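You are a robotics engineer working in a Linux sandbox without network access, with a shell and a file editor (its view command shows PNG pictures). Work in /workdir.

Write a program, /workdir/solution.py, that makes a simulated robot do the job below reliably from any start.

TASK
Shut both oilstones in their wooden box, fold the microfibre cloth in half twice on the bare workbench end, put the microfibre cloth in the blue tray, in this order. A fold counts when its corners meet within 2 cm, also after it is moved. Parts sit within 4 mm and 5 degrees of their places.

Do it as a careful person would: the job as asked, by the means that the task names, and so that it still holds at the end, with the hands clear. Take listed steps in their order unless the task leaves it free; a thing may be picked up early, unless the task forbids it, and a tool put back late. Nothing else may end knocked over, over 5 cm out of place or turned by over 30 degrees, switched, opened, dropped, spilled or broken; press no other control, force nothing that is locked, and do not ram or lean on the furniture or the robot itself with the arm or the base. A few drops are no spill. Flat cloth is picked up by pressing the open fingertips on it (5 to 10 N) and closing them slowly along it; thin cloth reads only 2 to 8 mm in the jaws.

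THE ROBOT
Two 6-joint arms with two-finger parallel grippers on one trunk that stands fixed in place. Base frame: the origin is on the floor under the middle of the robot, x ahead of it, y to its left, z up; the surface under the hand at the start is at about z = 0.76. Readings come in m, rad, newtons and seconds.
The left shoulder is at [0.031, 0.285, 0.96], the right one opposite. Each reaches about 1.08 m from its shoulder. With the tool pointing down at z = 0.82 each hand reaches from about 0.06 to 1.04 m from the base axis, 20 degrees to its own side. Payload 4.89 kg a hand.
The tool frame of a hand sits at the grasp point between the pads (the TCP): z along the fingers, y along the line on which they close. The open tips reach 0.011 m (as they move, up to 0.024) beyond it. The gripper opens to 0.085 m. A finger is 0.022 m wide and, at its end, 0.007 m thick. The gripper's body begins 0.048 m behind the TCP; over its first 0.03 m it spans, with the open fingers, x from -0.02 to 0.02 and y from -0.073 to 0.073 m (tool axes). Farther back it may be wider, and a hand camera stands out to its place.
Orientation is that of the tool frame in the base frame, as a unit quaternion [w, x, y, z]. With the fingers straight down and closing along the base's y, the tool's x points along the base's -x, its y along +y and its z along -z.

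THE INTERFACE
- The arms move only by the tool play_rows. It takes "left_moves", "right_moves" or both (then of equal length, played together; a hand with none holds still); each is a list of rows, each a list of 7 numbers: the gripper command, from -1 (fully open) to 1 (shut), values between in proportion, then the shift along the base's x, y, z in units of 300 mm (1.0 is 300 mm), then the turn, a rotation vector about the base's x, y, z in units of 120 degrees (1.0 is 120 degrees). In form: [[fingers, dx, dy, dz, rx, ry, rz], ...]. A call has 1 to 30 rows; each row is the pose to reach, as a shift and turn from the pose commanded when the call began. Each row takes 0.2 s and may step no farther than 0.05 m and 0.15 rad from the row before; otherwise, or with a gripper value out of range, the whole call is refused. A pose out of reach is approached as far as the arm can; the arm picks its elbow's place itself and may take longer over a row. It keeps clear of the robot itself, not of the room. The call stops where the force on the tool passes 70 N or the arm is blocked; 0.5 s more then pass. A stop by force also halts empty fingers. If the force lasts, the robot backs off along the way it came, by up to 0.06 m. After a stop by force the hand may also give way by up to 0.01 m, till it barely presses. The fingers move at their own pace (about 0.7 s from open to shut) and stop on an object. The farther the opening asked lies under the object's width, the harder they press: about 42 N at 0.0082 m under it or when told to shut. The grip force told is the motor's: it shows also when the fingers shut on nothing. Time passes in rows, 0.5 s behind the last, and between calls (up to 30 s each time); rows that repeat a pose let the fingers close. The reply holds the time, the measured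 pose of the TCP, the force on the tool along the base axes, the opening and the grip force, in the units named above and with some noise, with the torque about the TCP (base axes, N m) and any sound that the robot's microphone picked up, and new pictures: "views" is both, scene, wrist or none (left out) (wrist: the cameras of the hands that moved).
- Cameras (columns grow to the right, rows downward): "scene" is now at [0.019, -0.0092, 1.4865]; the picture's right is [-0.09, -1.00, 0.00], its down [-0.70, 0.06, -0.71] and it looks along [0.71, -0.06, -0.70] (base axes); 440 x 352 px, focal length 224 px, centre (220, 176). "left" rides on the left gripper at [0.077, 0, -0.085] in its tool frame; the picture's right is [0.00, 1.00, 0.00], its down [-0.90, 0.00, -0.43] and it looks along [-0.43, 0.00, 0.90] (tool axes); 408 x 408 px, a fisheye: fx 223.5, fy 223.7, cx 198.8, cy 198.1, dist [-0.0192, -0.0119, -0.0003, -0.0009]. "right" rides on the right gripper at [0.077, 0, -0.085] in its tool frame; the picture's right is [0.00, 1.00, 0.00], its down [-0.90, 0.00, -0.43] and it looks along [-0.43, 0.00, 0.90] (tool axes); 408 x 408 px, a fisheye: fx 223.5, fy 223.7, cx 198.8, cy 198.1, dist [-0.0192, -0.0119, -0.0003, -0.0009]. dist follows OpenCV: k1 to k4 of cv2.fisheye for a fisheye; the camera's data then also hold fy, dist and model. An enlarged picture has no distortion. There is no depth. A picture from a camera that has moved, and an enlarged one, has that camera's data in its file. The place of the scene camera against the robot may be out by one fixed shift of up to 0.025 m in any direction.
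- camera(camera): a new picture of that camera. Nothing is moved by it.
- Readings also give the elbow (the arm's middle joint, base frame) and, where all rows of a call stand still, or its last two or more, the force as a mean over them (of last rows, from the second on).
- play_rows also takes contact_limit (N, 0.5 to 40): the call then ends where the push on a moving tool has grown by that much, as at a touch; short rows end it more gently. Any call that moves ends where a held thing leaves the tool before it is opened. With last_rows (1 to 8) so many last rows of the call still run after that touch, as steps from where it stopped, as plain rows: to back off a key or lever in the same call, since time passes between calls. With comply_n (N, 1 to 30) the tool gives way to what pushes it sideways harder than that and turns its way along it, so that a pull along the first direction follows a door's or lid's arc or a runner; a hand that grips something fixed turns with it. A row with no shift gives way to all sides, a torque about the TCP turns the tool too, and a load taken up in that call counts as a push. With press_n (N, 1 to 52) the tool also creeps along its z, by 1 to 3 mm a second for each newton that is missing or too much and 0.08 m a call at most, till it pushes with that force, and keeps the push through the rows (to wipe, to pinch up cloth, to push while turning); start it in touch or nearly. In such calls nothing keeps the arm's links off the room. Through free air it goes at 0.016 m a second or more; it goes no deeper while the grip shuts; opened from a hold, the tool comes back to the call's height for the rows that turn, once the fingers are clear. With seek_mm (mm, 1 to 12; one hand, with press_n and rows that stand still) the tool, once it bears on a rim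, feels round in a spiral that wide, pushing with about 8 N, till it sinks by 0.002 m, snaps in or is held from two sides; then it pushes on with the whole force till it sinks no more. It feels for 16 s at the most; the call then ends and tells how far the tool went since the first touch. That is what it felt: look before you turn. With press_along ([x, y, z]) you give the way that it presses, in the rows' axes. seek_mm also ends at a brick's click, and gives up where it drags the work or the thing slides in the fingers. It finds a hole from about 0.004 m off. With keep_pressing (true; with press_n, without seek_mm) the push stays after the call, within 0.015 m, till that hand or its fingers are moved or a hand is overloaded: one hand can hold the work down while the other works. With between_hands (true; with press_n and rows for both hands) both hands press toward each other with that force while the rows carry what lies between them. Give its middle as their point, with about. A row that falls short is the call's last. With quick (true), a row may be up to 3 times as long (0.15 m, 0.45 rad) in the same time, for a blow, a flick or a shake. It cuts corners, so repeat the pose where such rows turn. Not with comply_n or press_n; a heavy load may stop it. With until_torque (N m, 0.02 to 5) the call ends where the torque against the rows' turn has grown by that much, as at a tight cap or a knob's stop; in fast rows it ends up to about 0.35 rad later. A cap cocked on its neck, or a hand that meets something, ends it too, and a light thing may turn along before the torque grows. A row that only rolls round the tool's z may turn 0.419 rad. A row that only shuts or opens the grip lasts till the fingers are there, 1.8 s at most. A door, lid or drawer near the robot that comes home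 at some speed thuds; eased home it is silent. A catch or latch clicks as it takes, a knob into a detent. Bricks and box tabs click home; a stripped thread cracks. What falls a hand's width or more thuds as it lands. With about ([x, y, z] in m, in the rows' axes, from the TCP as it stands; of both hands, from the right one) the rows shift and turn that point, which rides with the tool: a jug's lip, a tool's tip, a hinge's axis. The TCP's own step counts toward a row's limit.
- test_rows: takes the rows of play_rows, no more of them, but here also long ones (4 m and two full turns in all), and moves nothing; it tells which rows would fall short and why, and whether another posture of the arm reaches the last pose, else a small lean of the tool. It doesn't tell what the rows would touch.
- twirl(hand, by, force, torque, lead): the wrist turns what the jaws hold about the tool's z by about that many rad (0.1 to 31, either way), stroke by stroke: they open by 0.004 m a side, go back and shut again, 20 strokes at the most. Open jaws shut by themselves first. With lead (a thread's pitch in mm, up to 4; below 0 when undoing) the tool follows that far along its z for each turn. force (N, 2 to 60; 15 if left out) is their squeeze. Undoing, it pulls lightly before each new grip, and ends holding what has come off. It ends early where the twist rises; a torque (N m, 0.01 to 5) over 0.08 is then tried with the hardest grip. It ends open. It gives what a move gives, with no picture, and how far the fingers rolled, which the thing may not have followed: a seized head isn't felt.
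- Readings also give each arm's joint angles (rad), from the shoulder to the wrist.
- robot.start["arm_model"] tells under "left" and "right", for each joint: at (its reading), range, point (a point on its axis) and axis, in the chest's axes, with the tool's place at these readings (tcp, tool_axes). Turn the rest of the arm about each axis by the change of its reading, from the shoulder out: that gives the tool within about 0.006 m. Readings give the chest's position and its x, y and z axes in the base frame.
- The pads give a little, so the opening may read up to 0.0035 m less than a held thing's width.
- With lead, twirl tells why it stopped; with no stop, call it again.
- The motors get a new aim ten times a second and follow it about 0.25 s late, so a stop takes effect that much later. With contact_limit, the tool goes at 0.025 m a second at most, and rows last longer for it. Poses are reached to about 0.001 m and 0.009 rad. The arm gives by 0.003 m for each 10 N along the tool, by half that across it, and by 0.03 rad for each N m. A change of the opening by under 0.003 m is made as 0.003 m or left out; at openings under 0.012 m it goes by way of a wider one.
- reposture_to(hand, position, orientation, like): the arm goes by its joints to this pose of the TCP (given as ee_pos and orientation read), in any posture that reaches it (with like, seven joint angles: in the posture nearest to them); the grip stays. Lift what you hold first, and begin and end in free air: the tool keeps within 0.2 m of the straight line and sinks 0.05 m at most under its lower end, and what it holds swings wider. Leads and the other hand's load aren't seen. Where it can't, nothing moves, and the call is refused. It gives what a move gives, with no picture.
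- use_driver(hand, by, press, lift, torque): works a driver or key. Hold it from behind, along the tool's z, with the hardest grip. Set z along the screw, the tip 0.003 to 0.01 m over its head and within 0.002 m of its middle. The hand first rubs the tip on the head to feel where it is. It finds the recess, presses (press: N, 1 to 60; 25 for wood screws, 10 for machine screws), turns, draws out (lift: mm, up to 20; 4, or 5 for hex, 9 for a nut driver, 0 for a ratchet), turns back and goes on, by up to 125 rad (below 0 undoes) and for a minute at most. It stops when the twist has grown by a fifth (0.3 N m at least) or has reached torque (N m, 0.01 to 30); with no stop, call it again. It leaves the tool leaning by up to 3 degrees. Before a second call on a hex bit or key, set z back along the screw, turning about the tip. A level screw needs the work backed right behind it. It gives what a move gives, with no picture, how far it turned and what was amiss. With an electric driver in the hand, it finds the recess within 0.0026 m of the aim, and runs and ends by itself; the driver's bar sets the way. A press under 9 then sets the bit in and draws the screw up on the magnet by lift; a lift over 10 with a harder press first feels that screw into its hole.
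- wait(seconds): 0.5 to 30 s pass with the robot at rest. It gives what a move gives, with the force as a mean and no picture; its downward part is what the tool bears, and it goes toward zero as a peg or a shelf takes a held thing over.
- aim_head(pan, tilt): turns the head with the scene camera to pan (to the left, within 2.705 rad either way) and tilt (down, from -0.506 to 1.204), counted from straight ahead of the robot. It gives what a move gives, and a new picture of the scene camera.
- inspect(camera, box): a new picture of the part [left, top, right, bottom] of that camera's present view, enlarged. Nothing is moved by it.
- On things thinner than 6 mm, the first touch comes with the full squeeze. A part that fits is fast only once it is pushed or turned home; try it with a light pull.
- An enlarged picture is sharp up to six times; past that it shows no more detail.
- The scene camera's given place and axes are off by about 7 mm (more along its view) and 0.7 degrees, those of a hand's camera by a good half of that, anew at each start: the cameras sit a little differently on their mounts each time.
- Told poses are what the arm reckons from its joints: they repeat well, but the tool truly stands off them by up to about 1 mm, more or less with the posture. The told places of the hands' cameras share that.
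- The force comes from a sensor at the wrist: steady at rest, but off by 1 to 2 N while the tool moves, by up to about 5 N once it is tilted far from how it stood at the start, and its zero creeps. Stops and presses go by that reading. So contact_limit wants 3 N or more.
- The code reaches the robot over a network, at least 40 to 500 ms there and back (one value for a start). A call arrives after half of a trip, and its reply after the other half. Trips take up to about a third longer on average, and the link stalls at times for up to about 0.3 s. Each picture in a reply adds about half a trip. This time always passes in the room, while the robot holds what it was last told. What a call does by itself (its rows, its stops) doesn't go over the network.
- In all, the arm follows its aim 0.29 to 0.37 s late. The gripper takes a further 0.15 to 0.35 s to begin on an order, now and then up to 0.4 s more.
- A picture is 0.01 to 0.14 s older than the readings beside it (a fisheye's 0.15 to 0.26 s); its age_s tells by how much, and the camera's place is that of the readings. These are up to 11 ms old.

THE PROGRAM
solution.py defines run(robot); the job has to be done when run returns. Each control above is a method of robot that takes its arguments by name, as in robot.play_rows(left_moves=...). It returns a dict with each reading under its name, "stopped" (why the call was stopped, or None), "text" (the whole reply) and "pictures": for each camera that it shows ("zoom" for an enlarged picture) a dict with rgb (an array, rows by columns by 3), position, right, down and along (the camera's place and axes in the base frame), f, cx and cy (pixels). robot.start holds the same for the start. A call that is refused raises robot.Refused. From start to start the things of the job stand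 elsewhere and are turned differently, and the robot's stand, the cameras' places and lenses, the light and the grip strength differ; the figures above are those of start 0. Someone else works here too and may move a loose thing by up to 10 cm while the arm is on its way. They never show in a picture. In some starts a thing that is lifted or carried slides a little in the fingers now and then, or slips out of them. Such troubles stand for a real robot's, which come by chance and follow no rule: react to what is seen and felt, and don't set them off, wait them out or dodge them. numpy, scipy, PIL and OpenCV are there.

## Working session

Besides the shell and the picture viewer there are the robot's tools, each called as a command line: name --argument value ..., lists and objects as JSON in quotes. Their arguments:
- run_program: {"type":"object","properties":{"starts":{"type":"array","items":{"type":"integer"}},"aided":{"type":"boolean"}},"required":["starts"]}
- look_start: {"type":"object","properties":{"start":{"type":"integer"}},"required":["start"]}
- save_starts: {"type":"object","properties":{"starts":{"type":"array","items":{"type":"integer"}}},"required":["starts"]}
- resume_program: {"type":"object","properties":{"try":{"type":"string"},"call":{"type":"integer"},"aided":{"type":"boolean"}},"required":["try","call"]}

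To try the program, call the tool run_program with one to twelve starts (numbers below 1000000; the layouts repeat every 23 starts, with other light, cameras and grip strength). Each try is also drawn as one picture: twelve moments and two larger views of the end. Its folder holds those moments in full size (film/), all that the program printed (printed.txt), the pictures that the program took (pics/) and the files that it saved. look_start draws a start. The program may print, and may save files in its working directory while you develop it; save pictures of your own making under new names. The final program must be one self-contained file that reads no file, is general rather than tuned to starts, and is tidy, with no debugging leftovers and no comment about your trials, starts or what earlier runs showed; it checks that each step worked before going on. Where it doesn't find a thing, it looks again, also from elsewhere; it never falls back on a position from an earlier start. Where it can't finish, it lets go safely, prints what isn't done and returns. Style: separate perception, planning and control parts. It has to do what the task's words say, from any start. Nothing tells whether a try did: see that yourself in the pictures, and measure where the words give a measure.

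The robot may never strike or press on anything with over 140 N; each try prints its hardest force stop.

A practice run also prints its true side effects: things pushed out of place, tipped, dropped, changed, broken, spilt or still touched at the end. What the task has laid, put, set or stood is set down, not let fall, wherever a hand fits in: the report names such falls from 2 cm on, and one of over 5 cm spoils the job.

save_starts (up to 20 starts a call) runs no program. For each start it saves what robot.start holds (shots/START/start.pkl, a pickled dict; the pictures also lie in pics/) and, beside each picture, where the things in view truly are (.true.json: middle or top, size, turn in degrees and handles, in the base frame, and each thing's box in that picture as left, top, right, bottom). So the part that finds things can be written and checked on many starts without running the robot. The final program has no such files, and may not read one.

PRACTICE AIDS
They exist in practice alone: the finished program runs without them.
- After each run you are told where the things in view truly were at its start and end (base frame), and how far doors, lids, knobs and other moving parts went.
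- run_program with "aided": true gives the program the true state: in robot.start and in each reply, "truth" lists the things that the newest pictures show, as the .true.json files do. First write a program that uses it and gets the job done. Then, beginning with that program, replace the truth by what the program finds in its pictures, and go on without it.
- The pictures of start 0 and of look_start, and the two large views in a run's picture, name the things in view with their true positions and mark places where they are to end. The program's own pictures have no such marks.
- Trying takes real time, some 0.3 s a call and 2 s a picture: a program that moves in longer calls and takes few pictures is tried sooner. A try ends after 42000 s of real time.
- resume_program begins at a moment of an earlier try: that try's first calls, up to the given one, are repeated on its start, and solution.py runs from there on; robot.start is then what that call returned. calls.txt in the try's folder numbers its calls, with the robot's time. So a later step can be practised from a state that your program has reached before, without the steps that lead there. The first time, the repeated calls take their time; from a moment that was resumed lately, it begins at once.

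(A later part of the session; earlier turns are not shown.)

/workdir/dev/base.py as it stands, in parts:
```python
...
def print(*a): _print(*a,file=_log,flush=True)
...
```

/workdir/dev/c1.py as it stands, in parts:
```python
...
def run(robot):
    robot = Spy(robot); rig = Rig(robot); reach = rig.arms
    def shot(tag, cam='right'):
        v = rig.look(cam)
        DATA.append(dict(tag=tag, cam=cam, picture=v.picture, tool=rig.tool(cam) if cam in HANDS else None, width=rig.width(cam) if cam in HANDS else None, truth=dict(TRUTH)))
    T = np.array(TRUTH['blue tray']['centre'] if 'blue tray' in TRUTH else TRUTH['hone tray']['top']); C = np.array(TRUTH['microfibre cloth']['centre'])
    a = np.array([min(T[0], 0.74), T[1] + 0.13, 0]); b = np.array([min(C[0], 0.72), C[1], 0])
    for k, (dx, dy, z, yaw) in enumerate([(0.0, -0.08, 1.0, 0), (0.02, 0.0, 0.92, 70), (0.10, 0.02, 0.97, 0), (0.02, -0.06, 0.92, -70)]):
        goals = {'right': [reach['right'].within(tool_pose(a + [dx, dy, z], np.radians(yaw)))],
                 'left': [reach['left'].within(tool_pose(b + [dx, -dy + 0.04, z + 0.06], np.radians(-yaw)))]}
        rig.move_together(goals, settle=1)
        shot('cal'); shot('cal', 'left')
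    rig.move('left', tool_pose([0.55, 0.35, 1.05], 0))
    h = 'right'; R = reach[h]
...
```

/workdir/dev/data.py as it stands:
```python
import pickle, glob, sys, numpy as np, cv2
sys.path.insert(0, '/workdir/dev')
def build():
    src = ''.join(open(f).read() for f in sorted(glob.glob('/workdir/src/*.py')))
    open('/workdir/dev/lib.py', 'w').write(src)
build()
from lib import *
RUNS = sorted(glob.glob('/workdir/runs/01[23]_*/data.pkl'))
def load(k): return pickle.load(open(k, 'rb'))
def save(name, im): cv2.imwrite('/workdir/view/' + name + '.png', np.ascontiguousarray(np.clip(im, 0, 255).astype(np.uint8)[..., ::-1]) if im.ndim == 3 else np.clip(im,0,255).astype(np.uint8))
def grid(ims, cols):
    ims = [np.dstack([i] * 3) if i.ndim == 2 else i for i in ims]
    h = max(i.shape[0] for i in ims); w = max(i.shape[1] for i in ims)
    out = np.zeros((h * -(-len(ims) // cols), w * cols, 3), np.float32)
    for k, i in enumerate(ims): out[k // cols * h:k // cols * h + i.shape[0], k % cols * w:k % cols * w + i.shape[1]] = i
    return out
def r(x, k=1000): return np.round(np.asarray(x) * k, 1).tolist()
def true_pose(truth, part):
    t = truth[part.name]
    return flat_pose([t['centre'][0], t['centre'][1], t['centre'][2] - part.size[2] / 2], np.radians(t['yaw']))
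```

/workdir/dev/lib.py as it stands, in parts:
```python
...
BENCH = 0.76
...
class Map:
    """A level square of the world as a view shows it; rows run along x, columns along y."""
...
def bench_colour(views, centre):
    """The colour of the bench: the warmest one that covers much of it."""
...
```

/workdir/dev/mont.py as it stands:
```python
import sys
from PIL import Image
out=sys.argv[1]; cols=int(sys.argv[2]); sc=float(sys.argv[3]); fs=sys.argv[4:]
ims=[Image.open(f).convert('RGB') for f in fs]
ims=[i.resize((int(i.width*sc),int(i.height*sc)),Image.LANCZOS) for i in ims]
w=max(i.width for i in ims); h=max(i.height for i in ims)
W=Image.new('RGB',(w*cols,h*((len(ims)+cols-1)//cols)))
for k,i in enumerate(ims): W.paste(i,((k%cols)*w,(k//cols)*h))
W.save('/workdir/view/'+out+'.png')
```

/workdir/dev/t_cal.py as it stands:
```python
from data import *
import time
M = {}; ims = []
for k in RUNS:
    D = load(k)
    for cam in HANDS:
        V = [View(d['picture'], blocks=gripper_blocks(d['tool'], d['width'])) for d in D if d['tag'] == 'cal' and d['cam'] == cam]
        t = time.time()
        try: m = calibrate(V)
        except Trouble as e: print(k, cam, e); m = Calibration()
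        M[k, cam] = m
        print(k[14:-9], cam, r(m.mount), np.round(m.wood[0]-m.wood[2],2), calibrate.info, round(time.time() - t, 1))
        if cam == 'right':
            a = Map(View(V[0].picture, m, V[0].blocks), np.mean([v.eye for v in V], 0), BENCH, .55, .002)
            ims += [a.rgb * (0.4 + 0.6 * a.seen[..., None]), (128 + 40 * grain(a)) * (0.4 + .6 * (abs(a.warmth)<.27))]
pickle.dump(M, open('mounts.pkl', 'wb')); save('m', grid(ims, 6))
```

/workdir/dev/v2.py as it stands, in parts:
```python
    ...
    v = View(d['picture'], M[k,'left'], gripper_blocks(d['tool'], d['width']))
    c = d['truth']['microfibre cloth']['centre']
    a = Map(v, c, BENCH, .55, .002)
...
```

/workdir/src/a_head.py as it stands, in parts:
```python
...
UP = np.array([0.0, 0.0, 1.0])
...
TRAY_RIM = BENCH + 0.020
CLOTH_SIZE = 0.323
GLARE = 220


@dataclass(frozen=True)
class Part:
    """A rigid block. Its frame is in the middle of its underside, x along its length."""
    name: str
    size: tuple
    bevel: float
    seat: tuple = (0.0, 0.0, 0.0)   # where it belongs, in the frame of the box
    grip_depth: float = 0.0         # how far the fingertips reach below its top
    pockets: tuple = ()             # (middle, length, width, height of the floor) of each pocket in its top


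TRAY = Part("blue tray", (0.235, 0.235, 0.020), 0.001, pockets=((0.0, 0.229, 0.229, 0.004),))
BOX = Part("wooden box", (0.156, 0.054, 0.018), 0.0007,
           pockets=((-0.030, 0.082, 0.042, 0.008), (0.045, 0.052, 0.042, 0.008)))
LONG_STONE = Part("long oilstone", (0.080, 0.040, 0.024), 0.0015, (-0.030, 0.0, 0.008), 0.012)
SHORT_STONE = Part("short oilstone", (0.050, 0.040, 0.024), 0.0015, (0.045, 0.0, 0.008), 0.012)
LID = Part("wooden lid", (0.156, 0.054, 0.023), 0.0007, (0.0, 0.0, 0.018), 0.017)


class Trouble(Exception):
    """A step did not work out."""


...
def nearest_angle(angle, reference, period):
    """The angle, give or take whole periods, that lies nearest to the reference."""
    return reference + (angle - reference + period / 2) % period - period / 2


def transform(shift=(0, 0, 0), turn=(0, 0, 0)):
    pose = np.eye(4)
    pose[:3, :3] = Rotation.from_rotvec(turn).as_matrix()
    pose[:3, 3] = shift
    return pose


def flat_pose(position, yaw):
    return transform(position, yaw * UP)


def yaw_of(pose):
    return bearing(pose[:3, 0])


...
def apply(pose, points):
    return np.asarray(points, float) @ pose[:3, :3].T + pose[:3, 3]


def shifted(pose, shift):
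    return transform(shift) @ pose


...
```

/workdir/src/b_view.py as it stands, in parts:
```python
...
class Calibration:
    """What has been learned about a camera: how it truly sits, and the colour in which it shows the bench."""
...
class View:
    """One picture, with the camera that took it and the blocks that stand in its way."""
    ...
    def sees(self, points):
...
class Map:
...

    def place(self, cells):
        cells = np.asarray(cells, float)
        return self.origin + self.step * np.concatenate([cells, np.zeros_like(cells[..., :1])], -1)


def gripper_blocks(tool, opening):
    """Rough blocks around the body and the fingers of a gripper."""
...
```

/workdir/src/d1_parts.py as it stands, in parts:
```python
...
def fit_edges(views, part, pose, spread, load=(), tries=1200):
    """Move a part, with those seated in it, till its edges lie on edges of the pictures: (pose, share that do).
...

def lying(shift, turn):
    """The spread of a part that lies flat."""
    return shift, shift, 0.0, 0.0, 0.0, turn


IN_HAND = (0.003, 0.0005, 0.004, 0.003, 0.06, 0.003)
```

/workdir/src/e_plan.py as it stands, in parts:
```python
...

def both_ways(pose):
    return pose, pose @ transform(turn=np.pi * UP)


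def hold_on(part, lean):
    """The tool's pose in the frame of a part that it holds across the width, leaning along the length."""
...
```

```bash
cd /workdir; sed -i 's/0.024), 0.0015,/0.024), 0.002,/; s/0.018), 0.0007/0.018), 0.0009/; s/0.023), 0.0007/0.023), 0.0009/' src/a_head.py; cd dev; cat > v6.py <<'EOF'
from data import *
M = pickle.load(open('mounts.pkl','rb')); S={}
for k in RUNS:
  for d in load(k):
    if d['cam']!='right' or d['tag'] not in ('cal','box','pre long oilstone'): continue
    v = View(d['picture'], M[k,'right'], gripper_blocks(d['tool'], d['width']))
    for part,off in ((BOX,(0,0)),(LID,(0,0)),(LONG_STONE,(0,0)),(SHORT_STONE,(0,0)),(TRAY,(0,0))):
        if part.name not in d['truth']: continue
        p = true_pose(d['truth'], part); a = Map(v, p[:3,3], p[2,3]+(part.size[2] if part is not TRAY else .004), .02 if part is not TRAY else .008, .002)
        if a.seen.all(): c=a.colour.mean((0,1)); S.setdefault(part.name,[]).append([a.warmth.mean(), c[0]-c[1], c[1]-c[2], c.mean(), a.rgb[...,0].mean()])
for n,a in S.items():
    print(n, len(a)); print(np.percentile(a,[0,5,25,50,75,95,100],axis=0).T.round(2))
EOF
python3 v6.py
```

```text
wooden lid 48
[[ 9.0000e-02  3.3000e-01  4.7000e-01  5.3000e-01  5.8000e-01  6.7000e-01
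   7.0000e-01]
 [-1.0000e-02  1.3000e-01  2.1000e-01  2.3000e-01  2.4000e-01  2.8000e-01
   3.1000e-01]
 [ 7.0000e-02  1.8000e-01  2.6000e-01  2.9000e-01  3.4000e-01  3.9000e-01
   4.1000e-01]
 [-1.6600e+00 -1.4300e+00 -7.0000e-01 -4.9000e-01 -2.7000e-01 -1.0000e-01
   7.0000e-02]
 [ 3.8260e+01  4.8760e+01  8.5940e+01  1.1527e+02  1.6331e+02  1.8826e+02
   2.1045e+02]]
long oilstone 45
[[ 1.4000e-01  5.0000e-01  6.9000e-01  7.3000e-01  7.5000e-01  8.0000e-01
   8.2000e-01]
 [-0.0000e+00  2.3000e-01  4.2000e-01  4.5000e-01  4.7000e-01  4.8000e-01
   5.0000e-01]
 [ 8.0000e-02  2.2000e-01  2.7000e-01  2.8000e-01  2.9000e-01  3.2000e-01
   3.7000e-01]
 [-1.3000e+00 -1.2100e+00 -5.2000e-01 -3.7000e-01 -1.7000e-01  1.1000e-01
   2.0000e-01]
 [ 6.2020e+01  7.2950e+01  1.2499e+02  1.5084e+02  1.9591e+02  2.4051e+02
   2.5278e+02]]
short oilstone 42
[[-4.9000e-01 -3.5000e-01 -3.0000e-01 -2.8000e-01 -2.5000e-01 -1.6000e-01
  -1.2000e-01]
 [-2.0000e-01 -1.6000e-01 -1.5000e-01 -1.4000e-01 -1.2000e-01 -1.0000e-01
  -6.0000e-02]
 [-3.0000e-01 -2.1000e-01 -1.7000e-01 -1.6000e-01 -1.4000e-01 -9.0000e-02
  -6.0000e-02]
 [-7.1000e-01  2.3000e-01  4.0000e-01  4.7000e-01  5.7000e-01  7.6000e-01
   8.1000e-01]
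 [ 6.9580e+01  1.4236e+02  1.8588e+02  2.1953e+02  2.4012e+02  2.5468e+02
   2.5478e+02]]
blue tray 49
[[-1.1000e+00 -1.0400e+00 -9.7000e-01 -9.4000e-01 -8.6000e-01 -8.0000e-01
  -7.3000e-01]
 [-5.2000e-01 -4.9000e-01 -4.6000e-01 -4.3000e-01 -4.0000e-01 -3.4000e-01
  -3.1000e-01]
 [-5.8000e-01 -5.5000e-01 -5.2000e-01 -5.0000e-01 -4.7000e-01 -4.3000e-01
  -4.0000e-01]
 [-1.2000e+00 -1.0200e+00 -6.2000e-01 -3.8000e-01 -1.1000e-01  4.0000e-02
   1.8000e-01]
 [ 2.3160e+01  2.6410e+01  4.4740e+01  6.0270e+01  9.3760e+01  1.1865e+02
   1.5907e+02]]
wooden box 29
[[ 4.0000e-01  4.9000e-01  5.5000e-01  5.8000e-01  6.1000e-01  6.8000e-01
   7.3000e-01]
 [ 1.3000e-01  1.6000e-01  1.9000e-01  2.2000e-01  2.5000e-01  2.8000e-01
   3.0000e-01]
 [ 2.3000e-01  2.8000e-01  3.4000e-01  3.5000e-01  3.8000e-01  4.1000e-01
   4.3000e-01]
 [-1.9100e+00 -1.4500e+00 -6.0000e-01 -4.4000e-01 -1.9000e-01 -2.0000e-02
   4.0000e-02]
 [ 3.7330e+01  5.4970e+01  1.0127e+02  1.3857e+02  1.6393e+02  2.1499e+02
   2.2207e+02]]
```

```bash
cd /workdir/dev; cat > v7.py <<'EOF'
from data import *
ims=[]
for s in range(23):
    st = pickle.load(open(f'/workdir/shots/{s}/start.pkl','rb'))
    v = View(st['pictures']['scene']); w = bench_colour([v], (0.75,-0.1))
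    a = Map(View(st['pictures']['scene'], Calibration(np.zeros(6), w)), (0.75,-0.1), BENCH, 1.1, .005)
    ims += [a.rgb[30:190], 128+120*a.warmth[30:190]]
    print(s, np.round(st['left_ee_pos'],2), np.round(st['right_ee_pos'],2), np.round(w[0]-w[2],2))
save('m',grid(ims,8))
EOF
python3 v7.py
```

```text
0 [0.6  0.16 1.11] [ 0.69 -0.39  1.06] 0.47
1 [0.56 0.05 1.07] [ 0.53 -0.44  1.06] 0.4
2 [0.54 0.16 1.06] [ 0.45 -0.33  1.03] 0.36
3 [0.66 0.17 1.04] [ 0.57 -0.39  1.02] 0.4
4 [0.55 0.09 1.02] [ 0.57 -0.37  1.03] 0.25
5 [0.54 0.16 1.  ] [ 0.6  -0.35  1.06] 0.44
6 [0.55 0.11 1.1 ] [ 0.55 -0.4   1.04] 0.37
7 [0.54 0.14 1.06] [ 0.69 -0.42  1.05] 0.43
8 [0.54 0.14 1.08] [ 0.54 -0.38  1.04] 0.4
9 [0.63 0.12 1.04] [ 0.61 -0.34  1.05] 0.55
10 [0.55 0.11 1.02] [ 0.57 -0.37  1.04] 0.32
11 [0.61 0.21 1.09] [ 0.62 -0.4   1.02] 0.36
12 [0.62 0.14 1.01] [ 0.54 -0.42  1.01] 0.27
13 [0.55 0.11 1.03] [ 0.46 -0.32  1.01] 0.37
14 [0.56 0.07 1.03] [ 0.55 -0.41  1.02] 0.38
15 [0.66 0.21 1.03] [ 0.48 -0.29  1.08] 0.47
16 [0.56 0.07 1.08] [ 0.49 -0.43  1.08] 0.37
17 [0.58 0.11 1.06] [ 0.66 -0.41  1.05] 0.37
18 [0.55 0.13 1.1 ] [ 0.62 -0.37  1.07] 0.48
19 [0.55 0.09 1.05] [ 0.52 -0.33  1.01] 0.55
20 [0.55 0.12 1.08] [ 0.56 -0.43  1.1 ] 0.47
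21 [0.55 0.11 1.08] [ 0.6  -0.36  1.01] 0.36
22 [0.55 0.1  1.09] [ 0.48 -0.29  1.1 ] 0.51
```

View /workdir/view/m.png

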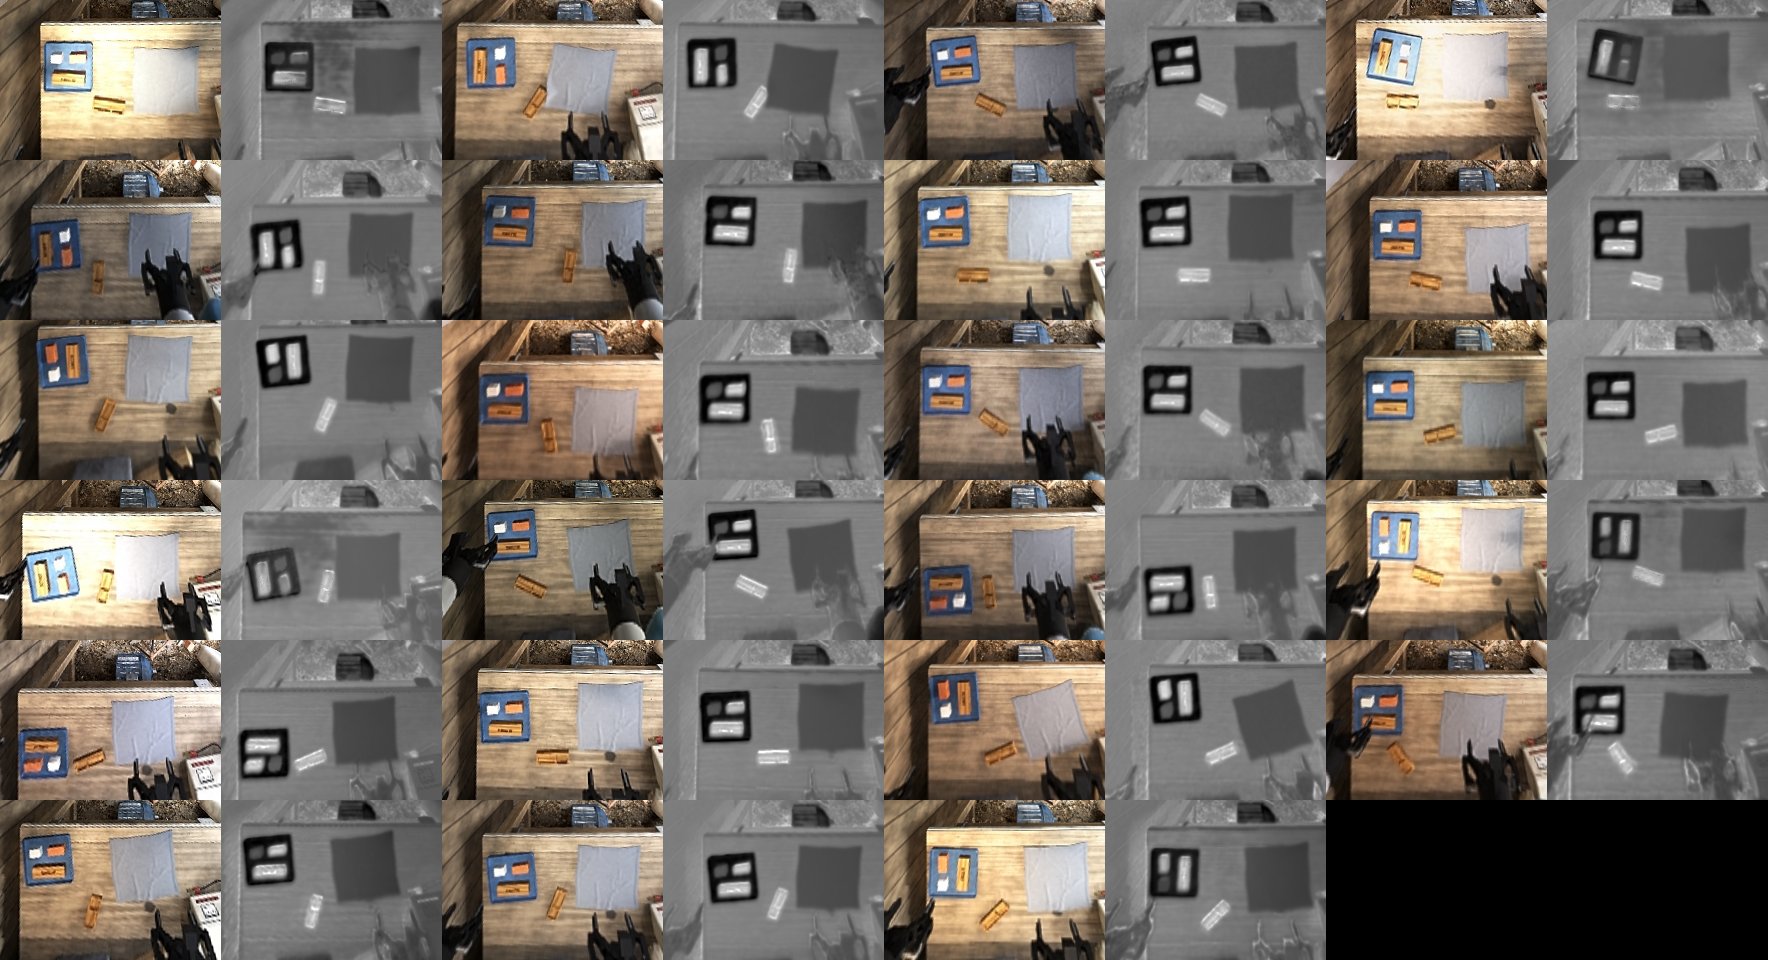

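```bash
cd /workdir; python3 - <<'EOF'
s=open('src/a_head.py').read()
a=s.index('@dataclass(frozen=True)'); b=s.index('class Trouble')
s=s[:a]+'''@dataclass(frozen=True)
class Part:
    """A thing of known size. Its frame is in the middle of its underside, x along its length."""
    name: str
    size: tuple
    tint: tuple                     # red over green and green over blue, in logarithms, against the bench
    bevel: float = 0.0009
    pockets: tuple = ()             # (middle, length, width, height of the floor) of each pocket in its top
    seat: tuple = (0.0, 0.0, 0.0)   # where it belongs, in the frame of the box
    grip_depth: float = 0.0         # how far the fingertips reach below its top


CLOTH = Part("cloth", (0.323, 0.323, 0.003), (-0.17, -0.25))
TRAY = Part("blue tray", (0.235, 0.235, 0.020), (-0.43, -0.50), pockets=((0.0, 0.229, 0.229, 0.004),))
BOX = Part("wooden box", (0.156, 0.054, 0.018), (0.22, 0.34),
           pockets=((-0.030, 0.082, 0.042, 0.008), (0.045, 0.052, 0.042, 0.008)))
LONG_STONE = Part("long oilstone", (0.080, 0.040, 0.024), (0.45, 0.28), 0.002, (), (-0.030, 0.0, 0.008), 0.012)
SHORT_STONE = Part("short oilstone", (0.050, 0.040, 0.024), (-0.14, -0.16), 0.002, (), (0.045, 0.0, 0.008), 0.012)
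LID = Part("wooden lid", (0.156, 0.054, 0.023), (0.23, 0.30), seat=(0.0, 0.0, 0.018), grip_depth=0.017)


'''+s[b:]
s=s.replace('CLOTH_SIZE = 0.323\n','')
open('src/a_head.py','w').write(s)
s=open('src/b_view.py').read()
s=s.replace('''    def place(self, cells):''','''    def likeness(self, part):
        """How much, from 0 to 1, each cell has the tint of a part. Glare pales a tint and cuts off its red."""
        tints, own = -np.diff(self.colour), np.array(part.tint)
        miss = tints - np.clip(tints @ own / (own @ own), 0.7, 1.3)[..., None] * own
        miss[..., 0] *= (self.rgb[..., 0] < GLARE) | (miss[..., 0] > 0)
        return np.exp(-0.5 * (miss ** 2).sum(-1) / 0.08 ** 2)

    def place(self, cells):''')
open('src/b_view.py','w').write(s)
s=open('src/d1_parts.py').read()
s=s[:s.index('def lying')]+'''def lying(shift, turn):
    """The spread of a part that lies flat."""
    return shift, shift, 0.0, 0.0, 0.0, turn


def patches(view, part, centre, span):
    """Places where a view shows a patch of a part's size and tint, best first: (contrast, pose)."""
    step = max(part.size[1] / 24, 0.003)
    area = Map(view, centre, BENCH + part.size[2], span + part.size[0], step)
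    like = ((area.likeness(part) - 0.4) * area.seen).astype(np.float32)
    half = np.array(part.size[:2]) / 2
    reach = int(np.hypot(*half) / step) + 5
    grid = np.stack(np.meshgrid(*[np.arange(-reach, reach + 1) * step] * 2, indexing="ij"), -1)
    yaws, scores = np.radians(np.arange(0, 180, 5)), []
    for yaw in yaws:
        beyond = (abs(grid @ flat_pose((0, 0, 0), yaw)[:2, :2]) - half).max(-1) / step
        inside, around = (beyond < 0) & (beyond > -8), (beyond > 1) & (beyond < 4)
        scores.append(cv2.filter2D(like, -1, inside / inside.sum() - around / around.sum(), borderType=cv2.BORDER_CONSTANT))
    best, turn = np.max(scores, axis=0), np.argmax(scores, axis=0)
    tops = np.argwhere((best == ndimage.maximum_filter(best, 9)) & (best > 0.25))
    found = [(best[i, j], flat_pose(area.place((i, j)) - part.size[2] * UP, yaws[turn[i, j]])) for i, j in tops]
    return sorted(found, key=lambda patch: -patch[0])


def overlaps(part, pose, point, margin=0.0):
    """Whether a point lies over a part, seen from above."""
    return bool((abs(apply(np.linalg.inv(pose), point)[:2]) < np.array(part.size[:2]) / 2 + margin).all())


def tint_share(view, part, pose):
    """How much of what a view shows of a part's top has the part's tint."""
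    area = Map(view, pose[:3, 3], pose[2, 3] + part.size[2], part.size[0], 0.003)
    top = area.seen & (abs(apply(np.linalg.inv(pose), area.points))[..., :2] < np.array(part.size[:2]) / 2 - 0.003).all(-1)
    return area.likeness(part)[top].sum() / max(top.sum(), 0.5 * part.size[0] * part.size[1] / 0.003 ** 2)


def find(view, part, centre, span, floor, load=()):
    """The pose of a part that lies flat in a square about a centre, or None. floor tells the height under a point."""
    fits = []
    for contrast, pose in patches(view, part, centre, span)[:4]:
        pose = shifted(pose, (floor(pose[:3, 3]) - BENCH) * UP)
        for guess in both_ways(pose)[:2 if part is BOX else 1]:
            fitted, share = fit_edges([view], part, guess, lying(0.004, 0.06), load)
            fits.append((share, tint_share(view, part, fitted), contrast, fitted))
    return fits


def both_ways(pose):
    return pose, pose @ transform(turn=np.pi * UP)


IN_HAND = (0.003, 0.0005, 0.004, 0.003, 0.06, 0.003)

'''
open('src/d1_parts.py','w').write(s)
s=open('src/e_plan.py').read()
s=s.replace('''def both_ways(pose):
    return pose, pose @ transform(turn=np.pi * UP)


''','')
open('src/e_plan.py','w').write(s)
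EOF
cd dev; cat > t_scene.py <<'EOF'
from data import *
import json, time
for s in range(23):
    st = pickle.load(open(f'/workdir/shots/{s}/start.pkl','rb'))
    T = {t['name']: t for t in json.load(open(f'/workdir/shots/{s}/pics/000_scene.true.json'))['things']}
    t0=time.time()
    v = View(st['pictures']['scene']); w = bench_colour([v], (0.75,-0.1)); v = View(st['pictures']['scene'], Calibration(np.zeros(6), w))
    o=f'{s:2d}'
    for part,n in ((TRAY,'hone tray'),(BOX,BOX.name),(CLOTH,'microfibre cloth')):
        c = T[n].get('centre', T[n].get('top')) if n in T else (0,0)
        P = patches(v, part, (0.7,-0.05), 1.0)
        o += ' | ' + ' '.join(f'{sc:.2f}:{1000*np.linalg.norm(p[:2,3]-c[:2]):.0f}' for sc,p in P[:3]).ljust(26)
    print(o, round(time.time()-t0,2))
EOF
python3 t_scene.py; python3 t_cal.py >/dev/null
cat > t_find.py <<'EOF'
from data import *
M = pickle.load(open('mounts.pkl','rb'))
for part in (TRAY, BOX, LONG_STONE, SHORT_STONE, LID):
  good=[]; bad=[]; miss=0
  for k in RUNS:
    for d in load(k):
      if d['cam']!='right' or d['tag'] not in ('cal','box','pre long oilstone','pre '+part.name) or part.name not in d['truth']: continue
      v = View(d['picture'], M[k,'right'], gripper_blocks(d['tool'], d['width'])); t = true_pose(d['truth'], part)
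      tray = true_pose(d['truth'], TRAY) if TRAY.name in d['truth'] else None
      floor = lambda p: BENCH + (.004 if part is not TRAY and tray is not None and overlaps(TRAY, tray, p) else 0)
      vis = v.sees(apply(t, np.array([[a,b,1] for a in (-.5,.5) for b in (-.5,.5)])*part.size)).all()
      F = find(v, part, t[:3,3], .35, floor); ok=False
      for sh, ti, co, p in F:
        e = np.linalg.norm((p-t)[:2,3]); a = abs(nearest_angle(yaw_of(p)-yaw_of(t),0,{BOX:2*np.pi,TRAY:np.pi/2}.get(part,np.pi)))
        if e<.006 and a<.06:
            ok=True
            if vis: good.append((sh,ti,co,e*1000))
        elif e>.012 or a>.15: bad.append((sh,ti,co,e*1000, vis))
      if vis and not ok: print('  miss', part.name, k[14:-9], d['tag'], [(round(f[0],2), round(f[1],2), r(np.linalg.norm((f[3]-t)[:2,3]))) for f in F])
  np.set_printoptions(suppress=True)
  print(part.name, len(good), len(bad)); print(np.percentile(good,[0,5,50,100],axis=0).T.round(2)); print('bad', np.round(sorted(bad,key=lambda b:-b[0]*min(b[1],.7))[:6],2).tolist())
EOF
python3 t_find.py
```

```text
 0 | 0.57:25                    | 0.38:250 0.38:26 0.38:43   | 0.61:26 0.43:561 0.38:375  0.45
 1 | 0.52:30 0.32:61            | 0.83:359 0.78:33 0.43:84   | 0.84:23 0.53:593 0.47:488  0.4
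 2 | 0.52:21                    | 0.76:27 0.72:241 0.29:34   | 0.85:12 0.60:568 0.32:577  0.4
 3 | 0.51:19 0.30:83            | 0.51:231 0.29:513 0.28:474 | 0.55:28 0.42:642 0.37:255  0.4
 4 | 0.44:21                    | 0.82:32 0.77:301 0.48:97   | 0.78:11 0.42:636 0.35:916  0.41
 5 | 0.49:14 0.39:551 0.34:620  | 0.82:329 0.77:19 0.26:316  | 0.56:596 0.54:13 0.36:516  0.4
 6 | 0.49:19                    | 0.79:265 0.76:30 0.33:281  | 0.63:27 0.55:652 0.39:502  0.41
 7 | 0.50:31                    | 0.77:210 0.70:32 0.31:233  | 0.71:23 0.40:555 0.39:748  0.41
 8 | 0.50:10 0.31:75 0.25:75    | 0.92:321 0.79:19 0.25:72   | 0.82:3 0.64:652 0.49:119   0.41
 9 | 0.41:20                    | 0.77:249 0.58:21 0.35:55   | 0.85:35 0.48:725 0.40:607  0.41
10 | 0.49:15                    | 0.79:268 0.72:16 0.29:31   | 0.81:31 0.56:638 0.40:697  0.42
11 | 0.52:10                    | 0.75:291 0.65:23 0.40:491  | 0.94:22 0.43:605 0.30:585  0.41
12 | 0.35:42                    | 0.53:303 0.52:36 0.46:523  | 0.81:28 0.41:453 0.39:377  0.4
13 | 0.50:38 0.35:103           | 0.73:43 0.66:250 0.36:318  | 0.82:40 0.64:521 0.34:752  0.39
14 | 0.39:50                    | 0.79:48 0.72:195 0.42:108  | 0.83:28 0.57:571 0.39:676  0.4
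15 | 0.64:47 0.35:80            | 0.54:54 0.44:274 0.44:419  | 0.67:30 0.66:606 0.42:567  0.4
16 | 0.45:8 0.31:644 0.26:561   | 0.73:254 0.68:7 0.25:314   | 0.59:18 0.39:647 0.39:558  0.42
17 | 0.53:11                    | 0.71:274 0.69:25 0.34:258  | 0.73:34 0.42:673 0.39:660  0.4
18 | 0.49:30 0.27:49            | 0.89:337 0.60:34 0.28:558  | 0.88:20 0.60:552 0.33:210  0.4
19 | 0.45:20                    | 0.53:231 0.51:23 0.49:217  | 0.67:12 0.47:594 0.40:476  0.41
20 | 0.54:24 0.34:507 0.28:513  | 0.75:28 0.61:306 0.45:42   | 0.55:1 0.53:597 0.39:801   0.4
21 | 0.51:27                    | 0.81:39 0.73:235 0.29:231  | 0.78:17 0.53:603 0.42:684  0.42
22 | 0.55:24 0.32:65 0.29:562   | 0.62:254 0.58:21 0.33:47   | 0.45:605 0.42:21 0.37:859  0.41
blue tray 8 26
[[0.6  0.61 0.66 0.71]
 [0.55 0.55 0.6  0.64]
 [0.45 0.46 0.5  0.57]
 [0.29 0.38 1.63 3.03]]
bad [[0.6, 0.7, 0.29, 95.17, 0.0], [0.59, 0.7, 0.26, 94.42, 0.0], [0.58, 0.69, 0.27, 95.14, 0.0], [0.57, 0.69, 0.27, 93.94, 0.0], [0.6, 0.65, 0.27, 92.54, 0.0], [0.39, 0.46, 0.3, 77.01, 1.0]]
  miss wooden box 013_start16 cal [(np.float64(0.39), np.float64(0.9), 252.0), (np.float64(0.38), np.float64(0.9), 251.7), (np.float64(0.68), np.float64(0.59), 3.5), (np.float64(0.52), np.float64(0.62), 7.6), (np.float64(0.39), np.float64(0.47), 70.2), (np.float64(0.33), np.float64(0.52), 62.5), (np.float64(0.21), np.float64(0.34), 227.6), (np.float64(0.21), np.float64(0.34), 229.8)]
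wooden box 22 284
[[0.71 0.71 0.73 0.81]
 [0.8  0.85 0.91 0.95]
 [0.65 0.67 0.82 0.93]
 [0.07 0.27 0.54 1.97]]
bad [[0.76, 0.71, 0.56, 0.94, 0.0], [0.74, 0.87, 0.68, 0.31, 1.0], [0.73, 0.95, 0.9, 0.26, 1.0], [0.72, 0.8, 0.77, 0.39, 1.0], [0.71, 0.91, 0.86, 2.13, 1.0], [0.7, 0.86, 0.7, 0.36, 1.0]]
long oilstone 41 10
[[0.73 0.79 0.92 0.96]
 [0.37 0.71 0.93 0.97]
 [0.35 0.63 0.86 0.92]
 [0.19 0.35 0.76 2.33]]
bad [[0.68, 0.46, 0.39, 95.34, 1.0], [0.52, 0.47, 0.43, 152.38, 1.0], [0.43, 0.53, 0.41, 129.46, 1.0], [0.63, 0.33, 0.26, 32.93, 0.0], [0.65, 0.32, 0.26, 95.34, 1.0], [0.52, 0.39, 0.28, 133.65, 1.0]]
  miss short oilstone 013_start14 cal [(np.float64(0.48), np.float64(1.0), 6.7), (np.float64(0.32), np.float64(0.44), 141.8)]
  miss short oilstone 013_start18 cal [(np.float64(0.49), np.float64(0.89), 6.7)]
  miss short oilstone 013_start18 cal [(np.float64(0.49), np.float64(0.86), 6.3), (np.float64(0.33), np.float64(0.57), 234.8)]
short oilstone 43 128
[[0.62 0.76 0.86 0.93]
 [0.48 0.83 0.99 1.  ]
 [0.45 0.7  0.9  0.99]
 [0.11 0.27 0.74 1.96]]
bad [[0.54, 1.0, 0.77, 6.13, 0.0], [0.53, 0.9, 0.42, 153.22, 1.0], [0.52, 0.92, 0.41, 191.61, 0.0], [0.51, 1.0, 0.77, 6.64, 0.0], [0.61, 0.57, 0.52, 7.33, 0.0], [0.51, 0.69, 0.4, 10.39, 0.0]]
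wooden lid 42 105
[[0.55 0.61 0.83 0.95]
 [0.3  0.66 0.89 0.95]
 [0.29 0.66 0.82 0.93]
 [0.07 0.23 0.82 2.47]]
bad [[0.75, 0.92, 0.45, 299.05, 1.0], [0.72, 0.86, 0.8, 220.11, 1.0], [0.71, 0.93, 0.87, 220.39, 1.0], [0.65, 0.86, 0.76, 231.1, 1.0], [0.64, 0.89, 0.44, 296.7, 0.0], [0.63, 0.83, 0.49, 253.89, 0.0]]
```

```bash
cd /workdir; ls runs/011_start6/pics/*.png runs/009_start17/pics/*.png runs/010_start17/pics/*.png | tr '\n' ' '; cat runs/011_start6/log.txt | cut -c1-260; python3 dev/mont.py m 4 1.0 $(ls runs/011_start6/pics/*.png | grep -v 000_ | grep -v scene)
```

```text
runs/009_start17/pics/058_zoom.png runs/009_start17/pics/059_scene.png runs/009_start17/pics/067_scene.png runs/009_start17/pics/069_zoom.png runs/009_start17/pics/072_left.png runs/009_start17/pics/073_zoom.png runs/009_start17/pics/078_zoom.png runs/009_start17/pics/084_scene.png runs/009_start17/pics/091_zoom.png runs/009_start17/pics/093_left.png runs/009_start17/pics/094_zoom.png runs/009_start17/pics/096_zoom.png runs/009_start17/pics/100_left.png runs/009_start17/pics/102_zoom.png runs/010_start17/pics/104_zoom.png runs/010_start17/pics/105_scene.png runs/010_start17/pics/111_scene.png runs/010_start17/pics/113_zoom.png runs/010_start17/pics/116_scene.png runs/010_start17/pics/117_right.png runs/010_start17/pics/119_scene.png runs/010_start17/pics/120_right.png runs/010_start17/pics/123_right.png runs/010_start17/pics/125_zoom.png runs/011_start6/pics/000_left.png runs/011_start6/pics/000_right.png runs/011_start6/pics/000_scene.png runs/011_start6/pics/001_scene.png runs/011_start6/pics/009_left.png runs/011_start6/pics/010_right.png runs/011_start6/pics/011_scene.png runs/011_start6/pics/013_zoom.png runs/011_start6/pics/016_left.png runs/011_start6/pics/017_right.png runs/011_start6/pics/019_zoom.png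 runs/011_start6/pics/024_zoom.png runs/011_start6/pics/031_scene.png runs/011_start6/pics/033_left.png runs/011_start6/pics/036_zoom.png runs/011_start6/pics/041_zoom.png start t 0.0 [[513, 315, 763], [520, -9, 764], [843, -8, 763], [836, 315, 765]] open 1.0 top 0.766 dxy [324, 461, 322, 323, 452, 323]
touch left [0.5268, 0.2551, 0.786] [-0.4, 0.1, 1.8] layer mm 3.7
touch right [0.5303, 0.0512, 0.7862] [0.4, 0.1, 2.8] layer mm 3.9
pinched left [0.528, 0.2546, 0.7866] [0.4, 0.2, 6.8] 0.004 29.7 None
pinched right [0.532, 0.0517, 0.7873] [1.9, 0.1, 7.1] 0.0088 3.1 None
pinched t 18.7 [[502, 300, 776], [509, 9, 767], [829, -9, 763], [820, 314, 765]] open 0.98 top 0.776 dxy [291, 449, 318, 320, 435, 323]
[0.004, 0.0048] [[0.4439, 0.2551, 0.7981], [0.4473, 0.0512, 0.8]]
dragged t 21.5 [[420, 303, 779], [426, 15, 758], [739, -13, 763], [737, 310, 765]] open 0.97 top 0.784 dxy [288, 449, 317, 314, 428, 323]
over t 27.8 [[700, 303, 786], [677, 17, 777], [743, -12, 763], [738, 306, 765]] open 0.52 top 0.786 dxy [286, 317, 38, 72, 295, 318]
[[0.7072, 0.2502, 0.795], [0.7061, 0.0461, 0.7959]]
fold1 t 34.4 [[745, 305, 771], [739, -11, 769], [742, -13, 763], [737, 309, 765]] open 0.53 top 0.778 dxy [316, 318, 8, 3, 320, 322]
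touch left [0.6595, 0.0004, 0.7882] [-0.2, -0.1, 2.2] layer mm 5.9
pinched left [0.6599, 0.0009, 0.7893] [0.6, 1.9, 6.6] 0.0067 22.3 None
pinched2 t 45.8 [[744, 292, 771], [729, -27, 769], [732, -27, 763], [736, 295, 765]] open 0.5 top 0.783 dxy [319, 319, 8, 3, 322, 322]
up2 t 49.3 [[744, 292, 771], [731, 134, 873], [730, 128, 869], [736, 296, 765]] open 0.3 top 0.883 dxy [158, 164, 8, 6, 162, 168]
0.0067
over2 t 52.0 [[744, 299, 770], [727, 254, 812], [726, 243, 808], [736, 302, 765]] open 0.25 top 0.813 dxy [48, 58, 8, 11, 48, 59]
[0.6599, 0.2684, 0.8027]
fold2 t 57.4 [[744, 299, 769], [736, 309, 776], [741, 298, 782], [735, 302, 764]] open 0.27 top 0.796 dxy [12, 3, 9, 12, 7, 7]
```

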